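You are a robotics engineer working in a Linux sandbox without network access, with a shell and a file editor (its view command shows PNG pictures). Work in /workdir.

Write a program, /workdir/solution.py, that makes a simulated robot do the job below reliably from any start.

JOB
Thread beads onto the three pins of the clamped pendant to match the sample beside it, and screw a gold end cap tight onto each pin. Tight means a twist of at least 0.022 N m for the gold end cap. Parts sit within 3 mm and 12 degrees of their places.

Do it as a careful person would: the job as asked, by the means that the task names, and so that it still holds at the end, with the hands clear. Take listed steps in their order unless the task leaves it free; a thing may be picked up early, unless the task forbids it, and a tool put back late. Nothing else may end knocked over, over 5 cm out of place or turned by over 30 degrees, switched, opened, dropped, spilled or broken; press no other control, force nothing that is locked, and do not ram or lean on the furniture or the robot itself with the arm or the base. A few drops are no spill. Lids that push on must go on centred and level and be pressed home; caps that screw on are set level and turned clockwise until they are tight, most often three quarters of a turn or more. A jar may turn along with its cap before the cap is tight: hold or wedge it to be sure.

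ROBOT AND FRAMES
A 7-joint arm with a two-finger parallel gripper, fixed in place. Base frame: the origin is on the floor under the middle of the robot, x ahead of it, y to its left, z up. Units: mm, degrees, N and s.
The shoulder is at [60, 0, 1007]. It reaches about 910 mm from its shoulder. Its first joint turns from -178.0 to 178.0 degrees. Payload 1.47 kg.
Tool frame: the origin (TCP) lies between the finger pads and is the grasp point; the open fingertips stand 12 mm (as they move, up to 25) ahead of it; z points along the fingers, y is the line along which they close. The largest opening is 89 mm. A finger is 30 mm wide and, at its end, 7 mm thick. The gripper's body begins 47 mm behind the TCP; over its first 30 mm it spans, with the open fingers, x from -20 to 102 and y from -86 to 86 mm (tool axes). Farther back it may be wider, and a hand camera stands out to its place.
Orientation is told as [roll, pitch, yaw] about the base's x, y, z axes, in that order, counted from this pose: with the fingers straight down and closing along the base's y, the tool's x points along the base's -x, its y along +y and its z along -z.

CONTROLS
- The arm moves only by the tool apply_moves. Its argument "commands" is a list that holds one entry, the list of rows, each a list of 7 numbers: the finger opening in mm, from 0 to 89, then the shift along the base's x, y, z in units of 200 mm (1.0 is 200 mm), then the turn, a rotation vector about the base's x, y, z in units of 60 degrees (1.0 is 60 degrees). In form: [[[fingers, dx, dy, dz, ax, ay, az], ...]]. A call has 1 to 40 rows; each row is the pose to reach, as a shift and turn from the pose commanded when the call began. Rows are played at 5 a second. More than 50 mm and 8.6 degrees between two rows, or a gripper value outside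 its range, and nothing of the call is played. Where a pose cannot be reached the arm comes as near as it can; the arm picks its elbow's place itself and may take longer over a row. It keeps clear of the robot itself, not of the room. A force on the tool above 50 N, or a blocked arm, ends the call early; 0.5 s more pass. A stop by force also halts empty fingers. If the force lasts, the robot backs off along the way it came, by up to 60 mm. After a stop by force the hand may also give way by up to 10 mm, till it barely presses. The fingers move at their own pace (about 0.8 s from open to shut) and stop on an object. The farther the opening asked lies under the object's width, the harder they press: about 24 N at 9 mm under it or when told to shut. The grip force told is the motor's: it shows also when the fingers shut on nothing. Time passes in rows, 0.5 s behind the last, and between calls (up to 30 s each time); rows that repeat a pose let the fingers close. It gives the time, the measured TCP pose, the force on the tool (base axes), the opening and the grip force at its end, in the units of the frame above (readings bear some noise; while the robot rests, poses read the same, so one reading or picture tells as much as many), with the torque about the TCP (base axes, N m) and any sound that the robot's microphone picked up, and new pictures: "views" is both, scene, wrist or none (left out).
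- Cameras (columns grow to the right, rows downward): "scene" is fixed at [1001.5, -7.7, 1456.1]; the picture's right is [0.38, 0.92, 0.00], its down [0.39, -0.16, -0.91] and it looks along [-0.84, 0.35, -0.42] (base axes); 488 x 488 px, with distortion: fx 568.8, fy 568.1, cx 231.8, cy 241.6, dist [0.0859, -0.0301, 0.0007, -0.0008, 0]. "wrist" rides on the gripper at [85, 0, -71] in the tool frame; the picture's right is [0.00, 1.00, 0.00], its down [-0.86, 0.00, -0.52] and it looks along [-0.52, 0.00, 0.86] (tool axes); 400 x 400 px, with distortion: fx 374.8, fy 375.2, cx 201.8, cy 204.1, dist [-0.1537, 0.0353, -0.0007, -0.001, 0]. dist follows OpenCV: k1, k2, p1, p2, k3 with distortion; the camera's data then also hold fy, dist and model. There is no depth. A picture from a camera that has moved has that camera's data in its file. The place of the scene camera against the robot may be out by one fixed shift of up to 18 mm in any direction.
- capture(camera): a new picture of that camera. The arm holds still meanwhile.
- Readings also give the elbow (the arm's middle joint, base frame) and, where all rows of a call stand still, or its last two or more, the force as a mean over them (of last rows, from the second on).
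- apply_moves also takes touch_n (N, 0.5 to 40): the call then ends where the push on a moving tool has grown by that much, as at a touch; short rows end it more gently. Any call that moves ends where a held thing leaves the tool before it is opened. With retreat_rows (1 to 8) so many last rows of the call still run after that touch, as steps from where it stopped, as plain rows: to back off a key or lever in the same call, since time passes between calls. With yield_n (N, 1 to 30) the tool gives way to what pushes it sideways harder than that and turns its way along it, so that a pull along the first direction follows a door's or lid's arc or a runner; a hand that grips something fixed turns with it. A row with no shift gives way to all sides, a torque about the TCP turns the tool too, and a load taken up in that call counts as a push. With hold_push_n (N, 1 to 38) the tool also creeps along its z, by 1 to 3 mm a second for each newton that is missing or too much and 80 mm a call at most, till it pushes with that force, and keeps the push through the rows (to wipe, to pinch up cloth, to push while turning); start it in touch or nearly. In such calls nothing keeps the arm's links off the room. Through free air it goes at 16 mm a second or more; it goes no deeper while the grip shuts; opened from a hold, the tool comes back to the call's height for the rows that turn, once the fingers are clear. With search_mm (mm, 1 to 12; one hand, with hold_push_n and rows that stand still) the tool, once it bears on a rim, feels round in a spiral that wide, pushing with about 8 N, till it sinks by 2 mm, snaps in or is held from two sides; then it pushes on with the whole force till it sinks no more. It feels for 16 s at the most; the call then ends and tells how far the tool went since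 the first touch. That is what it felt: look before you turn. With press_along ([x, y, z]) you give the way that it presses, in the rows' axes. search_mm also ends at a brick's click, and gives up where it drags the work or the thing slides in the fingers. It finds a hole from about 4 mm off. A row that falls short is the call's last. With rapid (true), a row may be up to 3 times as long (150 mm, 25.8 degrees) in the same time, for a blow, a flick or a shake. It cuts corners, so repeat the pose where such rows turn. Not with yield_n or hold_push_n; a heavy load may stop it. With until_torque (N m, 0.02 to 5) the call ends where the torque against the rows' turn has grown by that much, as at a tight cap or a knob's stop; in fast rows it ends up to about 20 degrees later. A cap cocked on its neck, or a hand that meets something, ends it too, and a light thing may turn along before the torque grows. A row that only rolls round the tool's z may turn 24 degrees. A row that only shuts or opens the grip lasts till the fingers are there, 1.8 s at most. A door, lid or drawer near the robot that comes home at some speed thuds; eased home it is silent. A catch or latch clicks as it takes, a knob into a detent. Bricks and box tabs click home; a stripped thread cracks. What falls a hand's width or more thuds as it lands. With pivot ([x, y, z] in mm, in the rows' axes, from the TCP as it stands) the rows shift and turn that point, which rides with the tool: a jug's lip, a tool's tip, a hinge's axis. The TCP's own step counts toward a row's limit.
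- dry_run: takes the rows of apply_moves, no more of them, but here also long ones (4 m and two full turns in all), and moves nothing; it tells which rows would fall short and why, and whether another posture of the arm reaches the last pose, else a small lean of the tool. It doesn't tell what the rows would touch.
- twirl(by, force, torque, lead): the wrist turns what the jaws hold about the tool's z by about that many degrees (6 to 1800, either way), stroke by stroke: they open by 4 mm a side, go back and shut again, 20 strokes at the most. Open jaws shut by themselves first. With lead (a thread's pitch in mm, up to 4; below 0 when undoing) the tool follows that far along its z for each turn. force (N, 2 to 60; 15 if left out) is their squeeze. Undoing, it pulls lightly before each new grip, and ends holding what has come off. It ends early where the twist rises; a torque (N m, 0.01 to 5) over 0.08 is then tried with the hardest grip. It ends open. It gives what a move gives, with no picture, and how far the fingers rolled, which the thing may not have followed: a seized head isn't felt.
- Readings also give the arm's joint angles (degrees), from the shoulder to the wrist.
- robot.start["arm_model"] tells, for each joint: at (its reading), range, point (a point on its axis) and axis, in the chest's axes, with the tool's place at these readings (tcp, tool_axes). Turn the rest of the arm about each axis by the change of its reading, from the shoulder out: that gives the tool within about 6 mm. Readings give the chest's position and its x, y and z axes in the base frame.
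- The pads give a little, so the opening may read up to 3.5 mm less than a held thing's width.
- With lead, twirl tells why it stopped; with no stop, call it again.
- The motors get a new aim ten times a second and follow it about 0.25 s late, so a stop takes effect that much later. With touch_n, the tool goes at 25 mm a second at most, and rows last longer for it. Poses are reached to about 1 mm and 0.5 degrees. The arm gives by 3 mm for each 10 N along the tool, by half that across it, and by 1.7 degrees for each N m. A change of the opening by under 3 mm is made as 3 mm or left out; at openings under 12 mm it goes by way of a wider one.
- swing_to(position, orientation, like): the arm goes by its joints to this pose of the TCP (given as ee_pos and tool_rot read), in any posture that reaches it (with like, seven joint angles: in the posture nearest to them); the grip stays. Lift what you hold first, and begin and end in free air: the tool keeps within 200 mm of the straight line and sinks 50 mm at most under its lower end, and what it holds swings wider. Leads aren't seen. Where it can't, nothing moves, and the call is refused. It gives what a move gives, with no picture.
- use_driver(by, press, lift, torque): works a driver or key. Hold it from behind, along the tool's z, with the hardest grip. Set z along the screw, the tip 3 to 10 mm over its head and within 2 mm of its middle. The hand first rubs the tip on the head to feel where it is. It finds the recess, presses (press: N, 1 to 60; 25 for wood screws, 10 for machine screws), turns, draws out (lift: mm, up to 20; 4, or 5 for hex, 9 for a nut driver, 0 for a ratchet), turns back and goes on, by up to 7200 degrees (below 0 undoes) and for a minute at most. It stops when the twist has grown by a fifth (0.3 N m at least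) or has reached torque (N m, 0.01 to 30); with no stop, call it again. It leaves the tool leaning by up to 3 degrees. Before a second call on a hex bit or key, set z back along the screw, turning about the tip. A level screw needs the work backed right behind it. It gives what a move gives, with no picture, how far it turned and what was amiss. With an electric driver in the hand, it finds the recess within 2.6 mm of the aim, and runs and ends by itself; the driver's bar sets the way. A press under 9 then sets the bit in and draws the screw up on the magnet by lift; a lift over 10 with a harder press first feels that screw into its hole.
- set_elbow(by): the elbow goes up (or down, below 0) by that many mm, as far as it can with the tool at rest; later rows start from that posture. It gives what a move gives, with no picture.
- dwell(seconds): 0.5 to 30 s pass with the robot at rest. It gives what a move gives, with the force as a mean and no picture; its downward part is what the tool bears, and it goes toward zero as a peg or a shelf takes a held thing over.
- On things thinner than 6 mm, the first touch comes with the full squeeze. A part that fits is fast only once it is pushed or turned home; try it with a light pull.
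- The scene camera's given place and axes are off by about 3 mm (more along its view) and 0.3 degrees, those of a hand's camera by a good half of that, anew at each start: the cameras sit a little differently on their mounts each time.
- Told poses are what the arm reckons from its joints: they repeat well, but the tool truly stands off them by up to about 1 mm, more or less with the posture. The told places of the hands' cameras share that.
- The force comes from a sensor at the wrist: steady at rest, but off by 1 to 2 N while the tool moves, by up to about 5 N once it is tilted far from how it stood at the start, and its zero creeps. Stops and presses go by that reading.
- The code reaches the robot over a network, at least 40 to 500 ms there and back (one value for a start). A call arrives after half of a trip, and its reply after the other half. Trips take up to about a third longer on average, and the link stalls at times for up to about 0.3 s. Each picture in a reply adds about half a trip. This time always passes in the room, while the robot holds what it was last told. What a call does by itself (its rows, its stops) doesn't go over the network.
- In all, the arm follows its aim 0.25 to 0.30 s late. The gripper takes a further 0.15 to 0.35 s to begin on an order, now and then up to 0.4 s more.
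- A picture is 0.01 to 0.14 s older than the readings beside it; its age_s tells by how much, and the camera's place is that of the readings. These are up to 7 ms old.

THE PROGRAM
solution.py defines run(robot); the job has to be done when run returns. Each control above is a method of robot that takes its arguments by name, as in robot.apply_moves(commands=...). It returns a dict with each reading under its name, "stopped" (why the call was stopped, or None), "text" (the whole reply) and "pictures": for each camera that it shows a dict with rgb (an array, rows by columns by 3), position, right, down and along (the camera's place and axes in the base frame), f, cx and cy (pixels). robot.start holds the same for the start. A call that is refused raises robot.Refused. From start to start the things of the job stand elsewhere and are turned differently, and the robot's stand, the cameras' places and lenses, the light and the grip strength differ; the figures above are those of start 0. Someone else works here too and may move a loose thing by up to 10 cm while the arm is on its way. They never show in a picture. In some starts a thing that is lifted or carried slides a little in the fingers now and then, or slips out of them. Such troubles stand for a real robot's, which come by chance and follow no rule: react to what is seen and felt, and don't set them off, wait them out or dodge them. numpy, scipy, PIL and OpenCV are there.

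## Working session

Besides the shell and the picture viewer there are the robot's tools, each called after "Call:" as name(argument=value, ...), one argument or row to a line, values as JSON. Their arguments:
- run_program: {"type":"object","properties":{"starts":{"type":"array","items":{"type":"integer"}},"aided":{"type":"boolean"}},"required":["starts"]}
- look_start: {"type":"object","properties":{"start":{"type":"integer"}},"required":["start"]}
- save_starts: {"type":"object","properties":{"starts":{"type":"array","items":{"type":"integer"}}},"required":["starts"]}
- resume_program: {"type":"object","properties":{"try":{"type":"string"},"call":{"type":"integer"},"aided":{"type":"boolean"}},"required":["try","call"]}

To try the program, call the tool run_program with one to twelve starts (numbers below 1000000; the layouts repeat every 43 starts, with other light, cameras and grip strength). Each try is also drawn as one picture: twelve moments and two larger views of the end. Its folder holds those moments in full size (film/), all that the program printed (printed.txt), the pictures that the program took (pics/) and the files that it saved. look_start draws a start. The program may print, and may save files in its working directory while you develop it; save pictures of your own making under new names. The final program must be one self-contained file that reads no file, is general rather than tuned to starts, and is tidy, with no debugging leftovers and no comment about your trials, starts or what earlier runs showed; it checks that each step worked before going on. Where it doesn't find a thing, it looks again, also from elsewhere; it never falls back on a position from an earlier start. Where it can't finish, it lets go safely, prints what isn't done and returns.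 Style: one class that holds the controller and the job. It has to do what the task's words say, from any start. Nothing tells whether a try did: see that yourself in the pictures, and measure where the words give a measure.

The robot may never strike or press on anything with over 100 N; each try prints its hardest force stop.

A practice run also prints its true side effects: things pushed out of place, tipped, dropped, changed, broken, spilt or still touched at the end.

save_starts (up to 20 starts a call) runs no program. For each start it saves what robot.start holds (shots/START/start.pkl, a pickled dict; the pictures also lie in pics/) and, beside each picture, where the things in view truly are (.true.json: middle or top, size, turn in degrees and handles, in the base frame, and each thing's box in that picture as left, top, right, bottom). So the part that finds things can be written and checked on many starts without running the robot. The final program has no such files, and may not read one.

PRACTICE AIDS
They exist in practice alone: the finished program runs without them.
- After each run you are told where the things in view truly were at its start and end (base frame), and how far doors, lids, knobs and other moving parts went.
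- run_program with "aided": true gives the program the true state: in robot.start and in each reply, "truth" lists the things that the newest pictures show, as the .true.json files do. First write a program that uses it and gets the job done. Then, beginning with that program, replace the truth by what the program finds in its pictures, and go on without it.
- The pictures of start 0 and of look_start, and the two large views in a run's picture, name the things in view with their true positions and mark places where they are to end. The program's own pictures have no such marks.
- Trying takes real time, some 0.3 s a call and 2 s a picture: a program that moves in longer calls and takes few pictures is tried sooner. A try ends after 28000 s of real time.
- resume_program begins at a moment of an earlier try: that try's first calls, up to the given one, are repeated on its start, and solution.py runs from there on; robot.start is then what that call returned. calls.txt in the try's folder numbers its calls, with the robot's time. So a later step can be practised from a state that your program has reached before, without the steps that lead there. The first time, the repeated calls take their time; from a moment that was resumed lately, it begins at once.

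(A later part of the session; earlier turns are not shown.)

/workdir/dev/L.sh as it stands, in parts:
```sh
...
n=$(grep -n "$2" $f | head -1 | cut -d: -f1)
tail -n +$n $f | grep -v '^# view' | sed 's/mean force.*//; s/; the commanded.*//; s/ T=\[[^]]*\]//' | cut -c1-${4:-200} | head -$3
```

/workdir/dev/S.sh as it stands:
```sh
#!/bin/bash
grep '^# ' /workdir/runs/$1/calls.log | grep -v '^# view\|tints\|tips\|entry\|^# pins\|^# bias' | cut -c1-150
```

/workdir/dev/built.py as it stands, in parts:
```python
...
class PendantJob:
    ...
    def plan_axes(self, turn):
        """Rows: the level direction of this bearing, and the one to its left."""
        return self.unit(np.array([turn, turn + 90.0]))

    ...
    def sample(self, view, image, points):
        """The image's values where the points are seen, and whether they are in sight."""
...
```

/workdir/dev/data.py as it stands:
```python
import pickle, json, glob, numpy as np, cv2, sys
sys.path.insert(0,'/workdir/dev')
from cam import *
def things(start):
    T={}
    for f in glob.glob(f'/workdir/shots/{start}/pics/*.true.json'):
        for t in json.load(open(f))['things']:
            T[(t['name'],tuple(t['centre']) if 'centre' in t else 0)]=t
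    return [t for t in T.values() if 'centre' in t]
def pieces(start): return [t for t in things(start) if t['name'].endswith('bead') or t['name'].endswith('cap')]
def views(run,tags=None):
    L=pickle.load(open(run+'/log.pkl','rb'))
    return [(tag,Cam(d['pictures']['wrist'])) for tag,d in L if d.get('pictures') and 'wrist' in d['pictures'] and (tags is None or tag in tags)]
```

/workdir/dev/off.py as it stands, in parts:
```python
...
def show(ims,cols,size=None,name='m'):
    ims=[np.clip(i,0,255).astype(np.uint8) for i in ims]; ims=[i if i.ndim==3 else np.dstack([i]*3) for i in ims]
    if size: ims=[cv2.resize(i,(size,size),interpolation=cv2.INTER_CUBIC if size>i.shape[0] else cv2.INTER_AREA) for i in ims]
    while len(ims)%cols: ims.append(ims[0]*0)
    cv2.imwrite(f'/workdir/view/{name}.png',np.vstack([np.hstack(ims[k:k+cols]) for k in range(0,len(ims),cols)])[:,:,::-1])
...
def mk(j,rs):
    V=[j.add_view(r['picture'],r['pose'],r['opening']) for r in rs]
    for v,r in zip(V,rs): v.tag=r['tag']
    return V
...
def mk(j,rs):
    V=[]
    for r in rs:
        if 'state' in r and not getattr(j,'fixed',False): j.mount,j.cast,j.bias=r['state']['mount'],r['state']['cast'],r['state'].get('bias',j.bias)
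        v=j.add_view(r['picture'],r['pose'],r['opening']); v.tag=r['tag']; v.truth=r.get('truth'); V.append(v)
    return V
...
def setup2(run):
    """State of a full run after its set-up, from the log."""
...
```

```bash
cd /workdir; for s in 1 4 7 9; do echo == $s; dev/S.sh 025_start$s | grep -v 'in hand\|hover\|down to\|^# lost\|gripped' | tail -n +7 | cut -c1-130 | awk '/DROPPED/{print; p=1; next} p&&/inspect|grip|swept|set down|Not/{print}' | head -42; done | cut -c3-120
```

```text
 1
DROPPED pink barrel [ 304.1  383.4 1101.3  -44.8    0. ] [-37.15   0.09   0.  ]
inspect pink [312.2  446.45 949.1 ] round standing [312.53 446.18 946.55   0.     0.     0.  ] -0.3 1.02 | hexagonal s
inspect pink [249.22 500.96 949.1 ] barrel standing [249.34 499.83 952.55   0.     0.     0.  ] 4.9 0.98 | round stand
grip [253.24 497.58 971.45 -30.     0.  ] [-4.5 -0.  18.9] True  10 0  0.0 room 19.3
inspect teal [320.09 261.45 949.1 ] cube standing [319.82 261.5  946.37   0.     0.     5.88] -0.2 1.13 | cube lying 0
grip [319.82 261.5  966.27 -84.12   0.  ] [ 0.   0.  19.9] True  1 0  0.0 room 24.2
DROPPED teal cube [ 400.7  413.4 1102.8  -43.7    0. ] [60.55 29.78  0.  ]
inspect teal [227.13 452.38 949.1 ] barrel standing [232.13 452.83 952.65   0.     0.     0.  ] 5.0 1.08 | cube standi
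inspect teal [152.63 465.59 949.1 ] cube standing [153.49 464.22 951.45   0.     0.    33.96] 4.8 1.04 | cube lying 0.
grip [153.49 464.22 971.35 -56.04   0.  ] [ 0.   0.  19.9] True  1 0  0.0 room 57.9
inspect pale [493.68 381.07 949.1 ] round standing [493.15 381.04 946.47   0.     0.     0.  ] -0.4 0.93 | cube standi
grip [493.15 381.04 966.12 -15.     0.  ] [ 0.    0.   19.65] True  0 0  0.0 room 48.0
DROPPED pale round [ 295.5  329.1 1102.6  -44.9    0.1] [-45.16 -54.16   0.  ]
inspect pale [155.15 534.14 949.1 ] ribbed standing [154.46 533.19 949.28   0.     0.     0.  ] 4.7 0.61 | barrel stan
inspect pale [154.46 533.19 949.28] ribbed standing [154.86 533.22 949.58   0.     0.     0.  ] 5.0 0.62 | round stand
inspect pale [154.86 533.22 949.58] ribbed standing [154.81 533.4  949.46   0.     0.     0.  ] 4.9 0.63 | round stand
inspect pale [154.89 583.05 949.1 ] round standing [154.6  582.79 951.86   0.     0.     0.  ] 5.0 0.96 | cube standin
grip [154.6  582.79 971.51  30.     0.  ] [ 0.    0.   19.65] True  0 0  0.0 room 99.0
inspect pink [445.38 199.37 949.1 ] cube standing [446.57 199.7  951.25   0.     0.    20.95] 4.7 1.1 | cube leaning 0
inspect pink [445.93 199.23 949.1 ] cube standing [446.45 199.44 950.95   0.     0.    20.45] 4.3 1.07 | cube leaning 
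inspect pink [311.85 447.76 949.1 ] round standing [312.32 445.71 946.78   0.     0.     0.  ] -0.1 0.87 | cube standi
inspect pink [446.8 198.7 949.1] cube standing [446.77 199.47 951.69   0.     0.    19.91] 5.1 1.05 | cube lying 0.61
inspect pink [312.03 448.13 949.1 ] round standing [312.2  445.37 946.29   0.     0.     0.  ] -0.6 0.89 | cube standi
Not finished: no pink barrel piece was found.
 4
DROPPED pink barrel [ 598.1 -102.9 1103.4  -90.    -0.3] [ 36.6  -32.77   0.  ]
inspect pink [678.56 -51.2  949.3 ] round standing [678.96 -51.15 947.02   0.     0.     0.  ] -0.0 0.97 | cube standi
inspect pink [581.35  38.6  949.3 ] barrel standing [579.57  39.23 953.55   0.     0.     0.  ] 5.8 0.91 | cube standi
grip [ 579.57   39.23  972.45 -135.      0.  ] [ 0.   0.  18.9] True  0 0  0.0 room 11.3
inspect teal [ 553.35 -139.87  949.3 ] cube standing [ 551.95 -142.26  952.32    0.      0.     72.57] 5.5 1.16 | cube
grip [ 547.81 -155.44  974.27 -107.43  -15.  ] [-7.66  0.   24.78] False  122 -15  0.0 room 7.7
set down [ 491.85 -214.54  946.77] 1.5634317672390807
inspect teal [ 492.4  -214.75  949.3 ] cube standing [ 491.69 -214.79  947.31    0.      0.     63.28] 0.5 1.06 | barr
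grip [ 491.69 -214.79  967.21 -116.72    0.  ] [ 0.   0.  19.9] True  0 0  0.0 room 49.3
DROPPED teal cube [ 512.9  -46.5 1103.5  -90.7    0.1] [-49.26  23.18   0.  ]
inspect teal [507.36  34.87 949.3 ] barrel standing [506.63  35.12 953.27   0.     0.     0.  ] 5.5 1.01 | cube standi
inspect teal [455.04 118.74 949.3 ] cube standing [455.07 118.23 947.17   0.     0.    55.18] 0.4 1.11 | cube lying 0.
grip [459.99 114.8  970.5  -34.82   0.  ] [-6.    0.   23.33] True  14 0  0.0 room 51.7
inspect pale [ 677.72 -163.5   949.3 ] round standing [ 675.99 -163.41  952.12    0.      0.      0.  ] 5.1 1.07 | cub
grip [ 675.99 -163.41  971.77 -165.      0.  ] [ 0.    0.   19.65] True  0 0  0.0 room 39.2
DROPPED pale round [ 519.1  -83.  1105.2  -90.2   -0.2] [-43.29 -14.24   0.  ]
inspect pale [608.45  85.31 949.3 ] cube standing [606.93  85.35 952.01   0.     0.    65.07] 5.2 1.06 | cube lying 0.
inspect pale [582.48 121.34 949.3 ] round standing [581.63 120.47 947.8    0.     0.     0.  ] 0.8 0.57 | ribbed stand
inspect pale [581.63 120.47 947.8 ] round standing [581.94 120.19 947.86   0.     0.     0.  ] 0.8 0.59 | ribbed stand
inspect pale [581.94 120.19 947.86] ribbed standing [581.38 120.35 949.67   0.     0.     0.  ] 4.9 0.62 | round stand
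inspect pale [630.43 222.09 949.3 ] round standing [629.06 221.96 946.61   0.     0.     0.  ] -0.4 0.92 | hexagonal l
grip [629.06 221.96 966.26  30.     0.  ] [ 0.    0.   19.65] True  0 0  0.0 room 99.0
inspect pink [ 599.33 -102.64  949.3 ] barrel standing [ 598.32 -102.06  947.88    0.      0.      0.  ] 0.1 0.84 | ro
grip [ 616.4  -102.06  973.55   -0.    -15.  ] [-10.82   0.    29.47] False sweep 722 -15  0.06 room 8.2
swept [-0.2 11.8  1.5] stopped in row 7: the force on the tool changed by as much as was asked; the commanded pose now
inspect pink [618.9  -90.45 949.3 ] barrel lying [617.54 -90.29 946.71  81.8   90.     0.  ] -0.4 0.68 | round lying 0
grip [630.49 -92.16 971.71  -8.2   -5.  ] [-10.85   0.    26.05] False sweep 529 67 shift 0.0 room 6.6
swept [ 6.4 44.6  0.8] None
inspect pink [626.1  -49.55 949.3 ] barrel lying [624.93 -49.51 947.12  82.56  90.     0.  ] 0.0 0.7 | round lying 0.4
grip [629.14 -50.06 967.95  -7.44 -10.  ] [-0.55 -0.   21.25] False  326 71 shift 0.0 room 10.9
set down [522.44 130.94 952.22] 6.765957185433308
inspect pink [521.66 131.21 949.3 ] barrel lying [522.14 131.37 951.89  74.72  90.     0.  ] 4.8 0.59 | hexagonal stan
grip [524.84 141.24 972.73  74.72 -10.  ] [-6.46  0.   22.31] False  194 80  0.0 room 92.8
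set down [521.89 130.1  955.11] 6.841178985991746
inspect pink [517.26 126.86 949.3 ] barrel standing [518.11 127.31 953.11   0.     0.     0.  ] 5.3 0.94 | round stand
grip [518.11 127.31 972.01  60.     0.  ] [ 0.   0.  18.9] True  0 0  0.0 room 53.7
DROPPED pink barrel [ 499.1  -48.4 1103.    89.9   -0.2] [-62.86  20.89   0.  ]
inspect pink [499.75 -48.86 949.3 ] barrel standing [499.73 -48.93 947.89   0.     0.     0.  ] 0.1 1.05 | cube standi
grip [ 494.26  -52.08  968.84 -150.    -15.  ] [-0.68  0.   21.87] False  108 -15  0.0 room 9.7
set down [ 492.11 -214.65  947.81] 0.7207474035267296
inspect pink [ 492.33 -215.22  949.3 ] barrel standing [ 491.9  -214.97  947.8     0.      0.      0.  ] -0.0 1.02 | r
grip [ 491.9  -214.97  966.7  -120.      0.  ] [ 0.   0.  18.9] True  0 0  0.0 room 49.7
 7
DROPPED pink barrel [ 286.3  349.1 1102.9  -44.9   -0.2] [-18.56 -69.86   0.  ]
inspect pink [214.68 517.54 948.9 ] barrel standing [214.49 517.14 953.34   0.     0.     0.  ] 5.9 0.93 | round stand
grip [218.39 514.89 972.24 150.     0.  ] [ 4.5 -0.  18.9] True  15 0  0.0 room 21.4
inspect teal [246.57 361.48 948.9 ] cube standing [246.44 361.87 947.08   0.     0.    12.08] 0.7 1.08 | barrel standi
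grip [243.51 361.24 966.98 192.08   0.  ] [-3.  -0.  19.9] True  15 0  0.0 room 8.1
DROPPED teal cube [ 264.5  397.5 1102.7  -44.2   -0.1] [-40.33 -21.78   0.  ]
inspect teal [180.13 479.15 948.9 ] barrel standing [182.54 478.75 952.65   0.     0.     0.  ] 5.3 1.02 | round stand
inspect teal [142.17 510.64 948.9 ] cube standing [144.34 509.84 952.13   0.     0.    27.94] 5.7 1.11 | cube lying 0.
grip [146.99 511.24 972.03  27.94   0.  ] [-3.  -0.  19.9] True  18 0  0.04 room 54.1
inspect pale [454.1  429.42 948.9 ] round standing [452.94 429.23 947.29   0.     0.     0.  ] 0.6 0.9 | round leaning
grip [452.94 429.23 966.94 -15.     0.  ] [ 0.    0.   19.65] True  0 0  0.0 room 41.0
DROPPED pale round [ 285.1  356.6 1102.9  -44.7   -0.1] [-19.37 -61.98   0.  ]
inspect pale [256.96 611.61 948.9 ] cube standing [256.44 611.69 947.35   0.     0.    71.95] 1.0 0.79 | round standin
inspect pale [220.9  660.58 948.9 ] round standing [220.6  660.47 947.55   0.     0.     0.  ] 0.9 0.72 | cube standin
grip [223.59 657.47 968.43 -45.   -10.  ] [-0.55 -0.   21.3 ] False  106 -10  0.0 room 86.4
set down [219.84 558.62 952.66] 6.229353288878656
inspect pale [219.94 559.43 948.9 ] round standing [219.76 559.05 952.34   0.     0.     0.  ] 5.7 0.92 | hexagonal st
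grip [224.11 557.89 971.99 -15.     0.  ] [-4.5  -0.   19.65] True  9 0  0.0 room 37.8
inspect pink [281.45 540.58 948.9 ] round standing [281.35 540.72 947.38   0.     0.     0.  ] 0.7 0.97 | round leanin
inspect pink [268.72 230.94 948.9 ] barrel lying [273.72 235.92 951.63  -5.15  90.     0.  ] 4.9 0.04 | hexagonal lyin
inspect pink [410.06 234.45 948.9 ] cube standing [411.14 235.2  952.25   0.     0.    20.6 ] 5.8 1.03 | round standin
inspect pink [410.57 235.24 948.9 ] cube standing [411.13 235.14 951.96   0.     0.    20.34] 5.6 1.05 | round standin
inspect pink [281.13 541.29 948.9 ] round standing [280.98 540.78 947.06   0.     0.     0.  ] 0.4 0.93 | hexagonal le
Not finished: no pink barrel piece was found.
 9
DROPPED pink barrel [ 436.3  409.8 1102.6  -44.8   -0.1] [25.5  26.43  0.  ]
inspect pink [382.95 455.09 948.9 ] round standing [381.81 455.61 952.5    0.     0.     0.  ] 5.8 1.06 | hexagonal st
inspect pink [321.75 432.64 948.9 ] barrel standing [320.62 432.07 953.48   0.     0.     0.  ] 6.1 0.9 | cube standin
grip [320.62 432.07 972.38  15.     0.  ] [ 0.   0.  18.9] True  1 0  0.0 room 8.5
inspect teal [351.19 294.29 948.9 ] cube standing [350.85 294.29 947.3    0.     0.    20.97] 0.9 1.0 | barrel standin
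grip [348.71 299.9  967.2  -69.03   0.  ] [ 6.   0.  19.9] True  17 0  0.02 room 11.5
DROPPED teal cube [ 369.4  333.6 1102.4  -45.7    0.1] [-41.66 -49.64   0.  ]
inspect teal [281.81 398.89 948.9 ] barrel standing [283.46 398.97 953.06   0.     0.     0.  ] 5.7 1.02 | cube standi
inspect teal [244.64 416.41 948.9 ] cube standing [246.25 415.57 952.11   0.     0.    88.55] 5.7 0.8 | round standing
grip [246.25 415.57 972.01  -1.45   0.  ] [ 0.   0.  19.9] True  1 0  0.0 room 23.2
inspect pale [425.82 438.83 948.9 ] cube standing [425.69 437.05 947.56   0.     0.    21.01] 1.2 0.92 | round standin
inspect pale [224.39 489.76 948.9 ] ribbed standing [224.04 489.07 949.35   0.     0.     0.  ] 5.0 0.62 | barrel stan
inspect pale [299.18 621.16 948.9 ] round standing [298.57 620.49 947.31   0.     0.     0.  ] 0.7 0.9 | barrel standi
grip [297.02 614.7  966.96  75.     0.  ] [ 6.   -0.   19.65] True  85 0  0.0 room 95.6
DROPPED pale round [ 454.9  439.1 1102.4  -44.8   -0.1] [43.68 55.5   0.  ]
inspect pale [520.45 435.25 948.9 ] round standing [520.37 433.   946.38   0.     0.     0.  ] -0.3 0.79 | cube standi
grip [520.37 437.5  966.03  90.     0.  ] [-4.5   0.   19.65] True  10 0  0.0 room 20.9
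inspect pink [459.03 538.52 948.9 ] barrel lying [459.44 537.87 947.22 140.49  90.     0.  ] 0.5 0.49 | cube leaning 0
grip [451.4  528.13 967.03  50.49   5.  ] [10.85 -0.   20.84] False  389 -65 shift 0.22 room 45.3
set down [191.36 553.45 947.27] 1.88549797164535
inspect pink [192.36 553.79 948.9 ] barrel lying [191.89 553.69 946.89 136.66  90.     0.  ] 0.2 0.64 | round lying 0.
grip [199.33 546.67 967.73 -43.34 -10.  ] [-6.46  0.   22.3 ] False  194 80  0.0 room 99.0
set down [191.08 553.42 949.85] 1.5939188859352953
inspect pink [188.83 554.04 948.9 ] barrel standing [188.76 553.98 948.45   0.     0.     0.  ] 1.1 0.91 | barrel lean
grip [188.76 553.98 967.35 -15.     0.  ] [ 0.   0.  18.9] True  0 0  0.0 room 99.0
DROPPED pink barrel [ 397.5  314.1 1102.8  135.     0.2] [-13.29 -68.89   0.  ]
inspect pink [518.59 197.86 948.9 ] cube standing [517.3  199.45 952.29   0.     0.    18.5 ] 5.9 0.93 | round standin
inspect pink [398.05 313.17 948.9 ] barrel standing [398.12 313.21 948.54   0.     0.     0.  ] 1.1 0.95 | cube standi
grip [401.55 300.43 968.68 -75.   -10.  ] [-9.54 -0.   22.13] False  115 -10  0.0 room 8.1
set down [551.37 133.27 948.67] 2.384395937632462
inspect pink [551.86 133.96 948.9 ] barrel standing [551.53 134.12 947.78   0.     0.     0.  ] 0.4 0.97 | round stand
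grip [551.53 134.12 966.68 -75.     0.  ] [ 0.   0.  18.9] True  0 0  0.0 room 39.5
inspect teal [373.08 328.65 948.9 ] cube standing [373.04 328.95 946.66   0.     0.    19.46] 0.3 0.9 | cube leaning 0
grip [367.63 327.04 967.79 199.46 -10.  ] [-1.98  0.   21.81] False  111 -10  0.0 room 9.1
set down [551.59 133.45 946.55] 1.2659681614982219
inspect teal [551.44 133.45 948.9 ] cube standing [551.37 133.13 947.01   0.     0.    14.28] 0.6 0.93 | barrel standi
grip [551.37 133.13 966.91 104.28   0.  ] [ 0.   0.  19.9] True  0 0  0.0 room 40.3
DROPPED teal cube [ 398.2  323.7 1103.4  135.2   -0.1] [-12.59 -59.87   0.  ]
inspect teal [284.6 396.1 948.9] barrel standing [283.92 398.74 953.     0.     0.     0.  ] 5.6 1.07 | round standing
inspect teal [397.26 323.93 948.9 ] cube standing [398.05 323.9  947.     0.     0.    19.26] 0.6 1.07 | cube leaning 
grip [400.96 315.58 969.95 -70.74 -25.  ] [ 1.71  0.   24.53] False  115 -25  0.0 room 8.2
set down [566.59 148.22 946.93] 1.7411299629475252
```

```bash
cd /workdir; for r in 020_start0 024_start17 025_start7; do grep -B5 -A2 'left the tool' runs/$r/calls.log | grep -v '^# view' | sed 's/mean force.*//; s/; the commanded.*//; s/ T=\[[^]]*\]//; s/ j=\[[^]]*\]//' | cut -c1-170; echo; done; python - <<'E'
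import glob,re,numpy as np
for f in sorted(glob.glob('/workdir/runs/02[0145]_*/calls.log')):
    g=t=None
    for l in open(f):
        if l.startswith('# gripped'): g=np.array(l[l.index('[')+1:l.index(']')].split(),float); t=None
        if l.startswith('#T') and g is not None:
            x=np.array(re.search(r'local \[(.*?)\]',l)[1].split(),float)
            if x[2]<40: t=x; tl=l.split()[-1]
        if l.startswith('# in hand'):
            a=l.split()
            d=None if t is None else t-g
            if abs(float(a[4]))>3 or (d is not None and np.abs(d).max()>1.8): print(f.split('/')[3],l.strip()[9:],'true-gripped',None if d is None else d.round(1),'tilt',tl)
E
```

```text
# cap down to -4.4
288 apply 14 {'until_torque': 0.05} t=689.2 p=[246.3, 336.2, 1078.9] r=[0.2, 0.3, -153.2] F=[-1.3, -1.5, 6.6] w=12.1/23.7 e=1296  
289 apply 13 {'until_torque': 0.05} t=692.5 p=[246.2, 335.5, 1079.1] r=[-0.2, 0.0, 106.2] F=[-1.2, -0.8, 6.8] w=12.1/23.9 e=1282  
290 apply 4 {'touch_n': 3} t=694.0 p=[246.2, 335.5, 1079.1] r=[-0.2, 0.1, 106.1] F=[0.2, 1.0, -1.3] w=12.1/23.5 e=1282  
# caught False 0.0
291 apply 1  t=695.1 p=[246.5, 335.3, 1098.9] r=[0.0, 0.1, 106.1] F=[-0.5, 0.5, 0.8] w=0.0/18.4 e=1284 stopped in row 1: the held thing left the tool
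292 apply 2  t=697.1 p=[246.5, 335.4, 1099.1] r=[0.1, 0.1, 106.1] F=[-0.3, 0.6, 0.7] w=88.0/0.0 e=1284  
293 apply 1  t=698.0 p=[246.4, 335.2, 1109.0] r=[0.0, 0.1, 106.1] F=[-0.6, 0.3, 0.6] w=88.0/0.1 e=1285  

184 apply 2  t=460.2 p=[502.0, -49.1, 993.8] r=[0.2, -9.9, -56.7] F=[0.1, 0.2, -0.1] w=24.0/0.1 e=1304  
#T purple hexagonal bead [512.0, -65.0, 946.0] local [-10.3  -0.5  50.3] yaw -152.0 tilt 0
# hover [0.03 0.15] 0.94
185 apply 9 {'touch_n': 4} t=462.8 p=[504.2, -52.5, 972.6] r=[0.2, -9.9, -56.7] F=[0.1, 0.4, 0.2] w=24.0/0.0 e=1304  
186 apply 2  t=464.5 p=[504.3, -52.0, 974.3] r=[0.2, -9.9, -56.7] F=[0.3, 0.4, 0.8] w=0.0/22.3 e=1304 stopped in row 2: the held thing left the tool
# gripped [-9.65 -0.   29.99] 0.0
187 apply 2  t=466.1 p=[504.2, -52.0, 974.4] r=[0.2, -9.9, -56.7] F=[0.1, 0.4, 0.4] w=24.0/0.1 e=1304  

73 apply 17  t=210.0 p=[266.1, 360.6, 1082.8] r=[-0.1, -0.1, -86.3] F=[0.1, -0.6, -0.4] w=13.2/28.0 e=1304  
74 apply 15  t=213.7 p=[288.3, 359.5, 1097.2] r=[-0.1, -0.1, 175.0] F=[0.1, -0.4, -0.3] w=13.2/27.7 e=1305  
75 apply 8  t=215.9 p=[296.9, 358.2, 1102.9] r=[-0.1, -0.1, 135.8] F=[0.0, -0.6, 0.0] w=13.2/27.8 e=1305  
#T teal cube bead [295.0, 360.0, 1083.0] local [-2.6  0.1 19.9] yaw -89.0 tilt 0
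76 apply 2  t=217.3 p=[264.4, 397.6, 1102.8] r=[-0.1, -0.1, 135.8] F=[0.1, -0.4, -0.2] w=0.0/20.6 e=1304 stopped in row 2: the held thing left the tool
77 apply 2  t=219.0 p=[264.5, 397.5, 1102.7] r=[-0.1, -0.1, 135.8] F=[0.0, -0.6, -0.2] w=30.0/0.0 e=1304  
# DROPPED teal cube [ 264.5  397.5 1102.7  -44.2   -0.1] [-40.33 -21.78   0.  ]

020_start40  barrel -10.0 0.73 -0.2 0.64 0.0 true-gripped [ 0.5 -0.1 -0.5] tilt 1
020_start5  cube -9.1 0.98 0.1 0.78 0.0 true-gripped [-0.2  0.2 -0.3] tilt 0
021_start14  cube -1.5 1.14 -1.5 1.14 0.0 true-gripped [ 0.4  0.6 -3. ] tilt 1
021_start14  round -7.5 0.6 -1.4 0.35 0.0 true-gripped [-0.4 -0.6 -0.1] tilt 3
021_start2  cube -7.3 0.78 0.1 0.5 0.0 true-gripped [ 0.1 -0.3 -0.1] tilt 0
021_start23  round -8.0 0.67 -1.2 0.47 0.0 true-gripped [-0.3 -0.4  0.2] tilt 1
021_start3  cube -4.0 0.52 -0.5 0.51 0.0 true-gripped [-0.2  0.8 -0.7] tilt 1
021_start31  round -7.8 0.94 -1.6 0.5 0.0 true-gripped [0.5 0.2 1.2] tilt 1
021_start39  round -6.6 0.69 -0.9 0.43 0.0 true-gripped [-0.  -0.7 -0.3] tilt 1
024_start11  cube -3.3 1.32 -2.9 0.86 -0.4 true-gripped [ 0.3  0.6 -3.8] tilt 1
024_start2  cube -7.6 0.97 -0.2 0.34 0.0 true-gripped [-0.   0.7  0.1] tilt 1
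024_start39  cube -2.1 0.57 -2.1 0.57 0.0 true-gripped [-0.3 -0.7 -2.2] tilt 0
025_start4  round 1.0 0.92 1.0 0.92 -0.3 true-gripped [ 2.  -0.3  1.2] tilt 1
025_start4  barrel -2.9 1.68 -2.9 1.68 -0.7 true-gripped [-0.5  0.1 -3.7] tilt 1
```

```bash
cd /workdir; for p in '024_start11:in hand cube -3.3' '025_start4:in hand barrel -2.9' '021_start14:in hand cube -1.5' '024_start39:in hand cube -2.1'; do grep -B16 -A6 "${p#*:}" runs/${p%%:*}/calls.log | grep -v '^# view' | sed 's/mean force.*//; s/; the commanded.*//; s/ T=\[[^]]*\]//; s/ j=\[[^]]*\]//; s/ F=\[[^]]*\]//' | cut -c1-130; echo; done
```

```text
58 apply 7  t=160.6 p=[381.2, 411.1, 1010.2] r=[-0.1, -0.1, -164.8] w=87.6/0.1 e=1287  
# inspect teal [359.1  370.05 949.6 ] cube standing [360.53 369.49 946.85   0.     0.    53.41] -0.2 0.85 | cube leaning 0.61
# grip [360.53 369.49 966.75  53.41   0.  ] [ 0.   0.  19.9] True 0  1 room 26.2 0.0
59 apply 10  t=165.0 p=[360.1, 368.9, 988.9] r=[0.0, 0.1, -126.5] w=21.2/0.0 e=1300  
60 apply 2  t=166.0 p=[360.1, 369.0, 989.2] r=[0.0, 0.2, -126.5] w=21.2/0.1 e=1300  
#T teal cube bead [360.0, 369.0, 946.0] local [-0.2 -0.1 43.2] yaw 96.0 tilt 0
# hover [ 0.11 -0.17] 0.9
61 apply 10 {'touch_n': 4} t=168.7 p=[360.3, 369.6, 966.2] r=[0.0, 0.1, -126.5] w=21.2/0.1 e=1299  
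62 apply 2  t=170.3 p=[360.3, 369.6, 966.3] r=[0.0, 0.1, -126.5] w=13.2/22.9 e=1299  
# gripped [ 0.01  0.   19.45] 13.2
63 apply 1  t=171.1 p=[361.0, 368.9, 988.0] r=[0.0, 0.1, -126.5] w=13.2/23.1 e=1300  
64 apply 23  t=176.3 p=[225.2, 290.6, 1102.6] r=[0.0, -0.1, 135.9] w=12.8/22.9 e=1265  
#T teal cube bead [225.0, 290.0, 1087.0] local [ 0.3  0.6 15.6] yaw 1.0 tilt 1
# in hand cube -3.3 1.32 -2.9 0.86 -0.4
65 apply 9  t=179.0 p=[361.5, 368.5, 986.3] r=[0.2, -0.2, 140.6] w=12.8/22.8 e=1299  
66 apply 16 {'touch_n': 3.0} t=182.1 p=[361.4, 368.1, 965.8] r=[0.2, -0.1, 140.6] w=12.8/23.1 e=1298 stopped in row 13: the force 
# set down [360.26 369.04 946.93] 0.773857078782612
67 apply 2  t=183.5 p=[361.5, 368.1, 965.9] r=[0.2, -0.1, 140.6] w=22.0/0.0 e=1298  
68 apply 1  t=184.3 p=[361.4, 367.6, 990.4] r=[-0.4, -0.3, 140.6] w=22.0/0.1 e=1300  
69 apply 5  t=186.2 p=[361.0, 367.5, 1185.8] r=[-0.2, -0.2, 140.7] w=88.0/0.0 e=1294  

# inspect pink [ 492.33 -215.22  949.3 ] barrel standing [ 491.9  -214.97  947.8     0.      0.      0.  ] -0.0 1.02 | round stand
# grip [ 491.9  -214.97  966.7  -120.      0.  ] [ 0.   0.  18.9] True  0 0  0.0 room 49.7
216 apply 6  t=545.3 p=[491.8, -215.1, 988.8] r=[0.0, 0.2, 60.1] w=22.8/0.1 e=1298  
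217 apply 2  t=546.4 p=[492.0, -214.8, 988.7] r=[0.0, 0.1, 60.1] w=22.8/0.2 e=1298  
# hover [ 0.3  -0.03] 0.96
218 apply 10 {'touch_n': 4} t=549.3 p=[491.9, -214.7, 966.4] r=[0.0, 0.1, 60.1] w=22.8/0.1 e=1297  
219 apply 2  t=551.0 p=[491.9, -214.7, 966.5] r=[0.0, 0.1, 60.1] w=12.9/27.5 e=1297  
# gripped [ 0.21 -0.   18.7 ] 12.9
220 apply 1  t=551.9 p=[491.7, -214.4, 988.2] r=[0.0, 0.1, 60.1] w=12.9/28.1 e=1298  
221 apply 17  t=556.0 p=[502.0, -130.6, 1067.0] r=[-0.1, -0.4, 158.4] w=12.9/27.5 e=1303  
222 apply 15  t=559.7 p=[512.3, -46.6, 1098.3] r=[0.2, 0.0, -103.2] w=12.2/27.8 e=1303  
223 apply 4  t=561.2 p=[514.0, -35.7, 1102.0] r=[-0.2, 0.1, -90.2] w=12.2/27.4 e=1303  
#T pink barrel bead [514.0, -36.0, 1087.0] local [-0.3  0.1 15. ] yaw -157.0 tilt 1
# in hand barrel -2.9 1.68 -2.9 1.68 -0.7
224 apply 4  t=562.8 p=[561.8, -34.9, 1089.8] r=[0.1, -0.2, -90.2] w=12.2/27.9 e=1294  
225 apply 21 {'touch_n': 5} t=567.7 p=[561.8, -35.4, 1032.6] r=[0.1, -0.3, -90.2] w=12.2/27.6 e=1295  
# down to -52.3 -2.8 12.2
226 apply 2  t=569.2 p=[561.9, -34.9, 1031.2] r=[0.1, -0.3, -90.2] w=19.6/0.0 e=1295  
227 apply 2  t=570.4 p=[561.3, -35.1, 1097.7] r=[0.1, -0.3, -90.2] w=19.6/0.0 e=1294  
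228 apply 9  t=573.0 p=[574.0, 12.5, 1081.9] r=[0.0, -20.0, -90.1] w=87.5/0.0 e=1288  

63 apply 16  t=174.6 p=[226.4, 359.3, 1129.4] r=[0.0, 0.0, -160.9] w=22.0/0.0 e=1304  
64 apply 13  t=177.9 p=[210.1, 372.2, 1129.3] r=[0.1, -0.1, -66.3] w=22.0/0.1 e=1304  
65 apply 13  t=181.2 p=[198.6, 380.5, 988.8] r=[0.0, -0.1, -1.2] w=22.0/0.0 e=1304  
66 apply 2  t=182.2 p=[198.7, 380.3, 987.4] r=[0.0, -0.1, -1.2] w=22.0/0.0 e=1304  
#T teal cube bead [199.0, 380.0, 946.0] local [-0.2 -0.3 41.4] yaw -44.0 tilt 0
# hover [0.04 0.23] 1.15
67 apply 9 {'touch_n': 4} t=184.8 p=[198.6, 380.4, 966.5] r=[0.0, -0.1, -1.2] w=22.0/0.1 e=1304  
68 apply 2  t=186.5 p=[198.6, 380.4, 966.6] r=[0.0, -0.1, -1.2] w=13.2/28.3 e=1304  
# gripped [-0.23  0.   20.35] 13.2
69 apply 1  t=187.3 p=[198.4, 380.3, 987.6] r=[-0.1, -0.1, -1.2] w=13.2/28.0 e=1304  
70 apply 15  t=191.0 p=[225.0, 387.1, 1082.9] r=[-0.1, 0.0, -95.7] w=13.2/27.6 e=1305  
71 apply 13  t=194.3 p=[250.9, 393.7, 1096.9] r=[-0.1, 0.0, 169.2] w=13.2/27.9 e=1304  
72 apply 7  t=196.4 p=[260.3, 396.5, 1102.4] r=[-0.2, 0.0, 133.1] w=13.2/27.9 e=1304  
#T teal cube bead [260.0, 396.0, 1085.0] local [ 0.2  0.6 17.4] yaw 88.0 tilt 1
# in hand cube -1.5 1.14 -1.5 1.14 0.0
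73 apply 4  t=197.9 p=[295.1, 428.9, 1090.2] r=[0.0, 0.2, 132.7] w=13.2/28.4 e=1298  
74 apply 18 {'touch_n': 5} t=202.2 p=[295.0, 429.6, 1049.2] r=[-0.1, 0.1, 132.7] w=13.2/28.2 e=1298  
# down to -35.9 -1.6 13.2
75 apply 2  t=203.4 p=[295.0, 429.7, 1047.1] r=[-0.1, 0.1, 132.7] w=20.4/0.0 e=1298  
76 apply 2  t=204.5 p=[294.7, 429.2, 1095.4] r=[0.1, 0.3, 132.7] w=20.4/0.0 e=1297  
77 apply 9  t=207.0 p=[411.3, 412.0, 1037.4] r=[0.3, 0.2, 134.9] w=88.4/0.1 e=1281  

229 apply 7  t=613.2 p=[95.8, 634.3, 1021.8] r=[-0.3, 19.8, -45.1] w=87.6/0.2 e=1259  
# inspect pale [126.12 653.5  951.7 ] cube standing [126.   653.61 951.89   0.     0.    51.78] 4.9 0.94 | cube lying 0.55
# grip [122.28 648.9  971.79  51.78   0.  ] [ 6.  -0.  19.9] True 0  70 room 67.5 0.22
230 apply 14  t=619.2 p=[122.4, 649.3, 993.7] r=[0.2, -0.1, -128.4] w=22.0/0.0 e=1194  
231 apply 2  t=620.4 p=[122.5, 649.1, 993.5] r=[0.2, -0.1, -128.3] w=22.0/0.0 e=1194  
#T white cube bead [125.0, 653.0, 951.0] local [ 4.7 -0.6 42.5] yaw 6.0 tilt 0
# hover [ 0.11 -0.02] 0.92
232 apply 9 {'touch_n': 4} t=623.2 p=[122.3, 648.6, 972.0] r=[0.2, -0.1, -128.3] w=22.0/0.1 e=1197  
233 apply 2  t=625.1 p=[122.4, 648.6, 972.1] r=[0.2, -0.1, -128.3] w=13.3/28.5 e=1197  
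# gripped [ 6.2 -0.  20.2] 13.3
234 apply 1  t=626.1 p=[122.6, 648.8, 992.5] r=[0.2, 0.0, -128.3] w=13.3/27.7 e=1195  
235 apply 19  t=630.7 p=[169.8, 416.4, 1125.0] r=[-0.2, 0.1, -43.7] w=13.3/28.2 e=1304  
#T white cube bead [165.0, 420.0, 1107.0] local [ 5.9 -0.7 18. ] yaw 91.0 tilt 0
# in hand cube -2.1 0.57 -2.1 0.57 0.0
236 apply 4  t=632.5 p=[203.3, 451.4, 1112.6] r=[-0.2, 0.1, -43.7] w=13.3/27.9 e=1300  
237 apply 15 {'touch_n': 5} t=636.3 p=[202.9, 451.1, 1084.4] r=[-0.1, 0.2, -43.7] w=13.3/27.9 e=1301  
# down to -22.4 -2.2 13.3
238 apply 2  t=638.2 p=[203.2, 450.9, 1082.6] r=[-0.1, 0.2, -43.7] w=20.3/0.0 e=1301  
239 apply 1  t=639.2 p=[202.7, 451.0, 1117.2] r=[-0.1, 0.1, -43.7] w=20.3/0.0 e=1300  
240 apply 14  t=642.9 p=[354.4, 344.8, 1039.3] r=[0.0, -0.2, -44.9] w=87.6/0.1 e=1303  
```

```bash
cd /workdir; grep -c searched runs/02[0145]_*/calls.log | tr '\n' ' ' | sed 's/runs.//g; s/.calls.log//g'; echo; grep -h searched runs/02[0145]_*/calls.log; dev/S.sh 025_start4 | grep -v 'in hand\|hover\|down to\|^# lost\|gripped' | tail -22 | cut -c1-140; ls runs/025_start4
```

```text
020_start0:3 020_start2:0 020_start40:0 020_start5:1 021_start14:0 021_start2:0 021_start21:0 021_start23:0 021_start3:0 021_start31:0 021_start33:0 021_start39:0 024_start11:0 024_start17:0 024_start2:0 024_start21:0 024_start25:0 024_start31:0 024_start33:0 024_start39:0 025_start1:0 025_start4:0 025_start7:0 025_start9:0 
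# searched 8.6 [-2.2   2.09]
# searched 8.4 [-1.37  2.76]
# searched 7.8 [-1.91  2.5 ]
# searched -49.2 [ 1.6  -0.58]
# inspect pale [582.69 121.04 949.3 ] ribbed standing [581.63 120.52 949.51   0.     0.     0.  ] 4.7 0.69 | barrel standing 0.6
# inspect pale [ 401.84 -315.1   949.3 ] ribbed lying [ 405.57 -320.1   952.75  150.01   90.      0.  ] 4.9 0.01 | ribbed standing -0.03
# inspect pale [ 431.96 -330.28  949.3 ] ribbed standing [ 436.44 -333.98  944.39    0.      0.      0.  ] -0.4 0.01 | ribbed lying -0.02
# inspect pale [ 403.1  -224.68  949.3 ] barrel lying [ 398.7  -229.23  951.81  184.47   90.      0.  ] 4.7 0.03 | ribbed lying -0.02
# inspect pale [401.27 223.64 949.3 ] ribbed lying [396.27 222.   952.63  27.24  90.     0.  ] 4.8 0.14 | barrel lying 0.05
# inspect pale [763.27 322.64 949.3 ] ribbed standing [758.38 319.29 949.65   0.     0.     0.  ] 4.8 0.06 | ribbed lying 0.03
# inspect pale [607.85  84.72 949.3 ] cube standing [606.91  85.52 951.79   0.     0.    66.08] 5.0 0.9 | cube lying 0.54
# inspect pale [763.24 322.48 949.3 ] ribbed standing [767.99 320.24 949.75   0.     0.     0.  ] 5.0 0.0 | hexagonal lying -0.02
# inspect pale [ 396.99 -317.5   949.3 ] ribbed standing [ 401.97 -314.39  944.23    0.      0.      0.  ] -0.6 0.05 | ribbed leaning 0.02
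# inspect pale [806.53 220.71 949.3 ] ribbed standing [802.46 222.69 944.68   0.     0.     0.  ] -0.1 0.11 | cube lying 0.06
# inspect pale [762.57 322.25 949.3 ] round lying [760.54 320.72 953.62  86.56  90.     0.  ] 5.0 0.07 | hexagonal lying 0.03
# inspect pale [762.57 322.25 949.3 ] ribbed standing [760.11 325.01 944.85   0.     0.     0.  ] 0.1 0.07 | hexagonal lying 0.03
# inspect pale [605.38  87.17 949.3 ] cube standing [607.05  85.26 951.95   0.     0.    64.83] 5.2 0.88 | round standing 0.51
# inspect pale [583.12 119.85 949.3 ] round standing [582.11 120.19 947.57   0.     0.     0.  ] 0.5 0.64 | ribbed standing 0.63
# inspect pale [582.11 120.19 947.57] ribbed standing [581.52 120.32 949.81   0.     0.     0.  ] 5.0 0.6 | round standing 0.59
# inspect pale [581.52 120.32 949.81] ribbed standing [581.45 120.37 949.65   0.     0.     0.  ] 4.9 0.63 | round standing 0.56
# inspect pale [ 403.94 -133.96  949.3 ] ribbed lying [ 401.28 -128.99  952.85   80.75   90.      0.  ] 5.0 0.07 | ribbed standing 0.04
# inspect pale [763.81 322.91 949.3 ] round lying [760.7  320.4  953.54  87.8   90.     0.  ] 4.9 0.05 | hexagonal lying 0.03
# Not finished: no pale round piece was found.
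# Pin 1: 3 beads on, cap not tight.
# Pin 2: 0 beads on, cap not tight.
# Pin 3: 2 beads on, cap not tight.
calls.log
calls.txt
film
film.png
pics
printed.txt
solution.py
views.pkl
```

View /workdir/runs/025_start4/film.png

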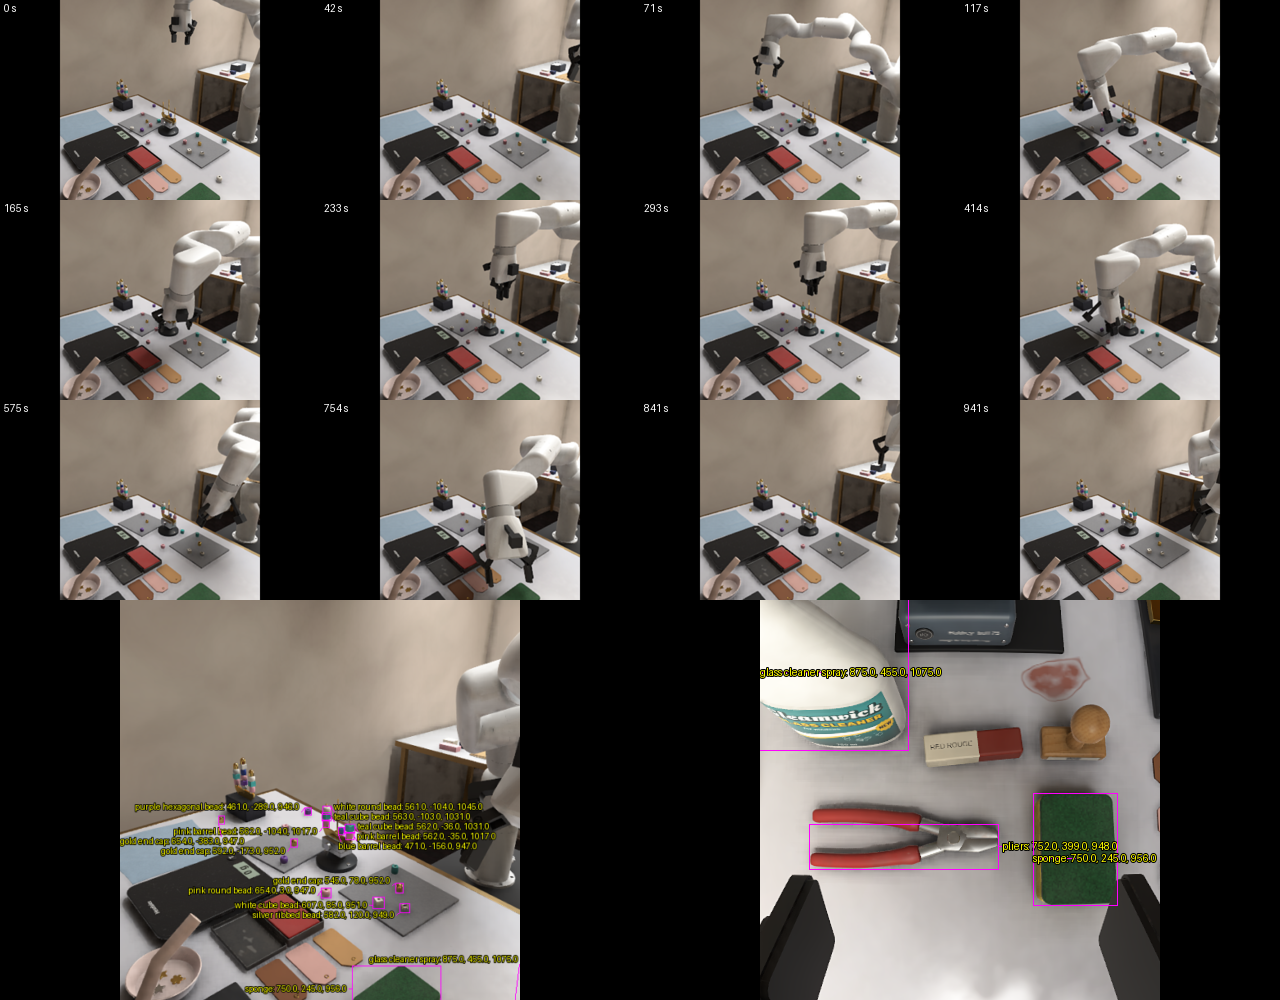

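```bash
cd /workdir/dev; cat > t37.py <<'E'
from off import *
# top-down mosaic of the last survey round of a run
ims=[]
for run in sys.argv[1:]:
    j=setup2(run); ks=[k for k,r in enumerate(j.rs) if 'survey' in r['tag']][-12:-6]
    V=mk(j,[j.rs[k] for k in ks])
    o,l=j.plan_axes(j.outward); a,b=np.meshgrid(np.arange(200,-200,-0.8),np.arange(480,-480,-0.8),indexing='ij')
    P=j.clamp.place+a[...,None]*o+b[...,None]*l+[0,0,7]
    best=np.full(a.shape,1e9); im=np.zeros(a.shape+(3,))
    for v in V:
        rgb,seen=j.sample(v,v.rgb,P); d=np.linalg.norm(P-v.place,axis=2)+1e9*~seen; m=d<best; im[m]=rgb[m]; best=np.minimum(best,d)
    ims.append(im)
show(ims,1)
E
python t37.py 025_start4 025_start9
```

```text
(no output)
```

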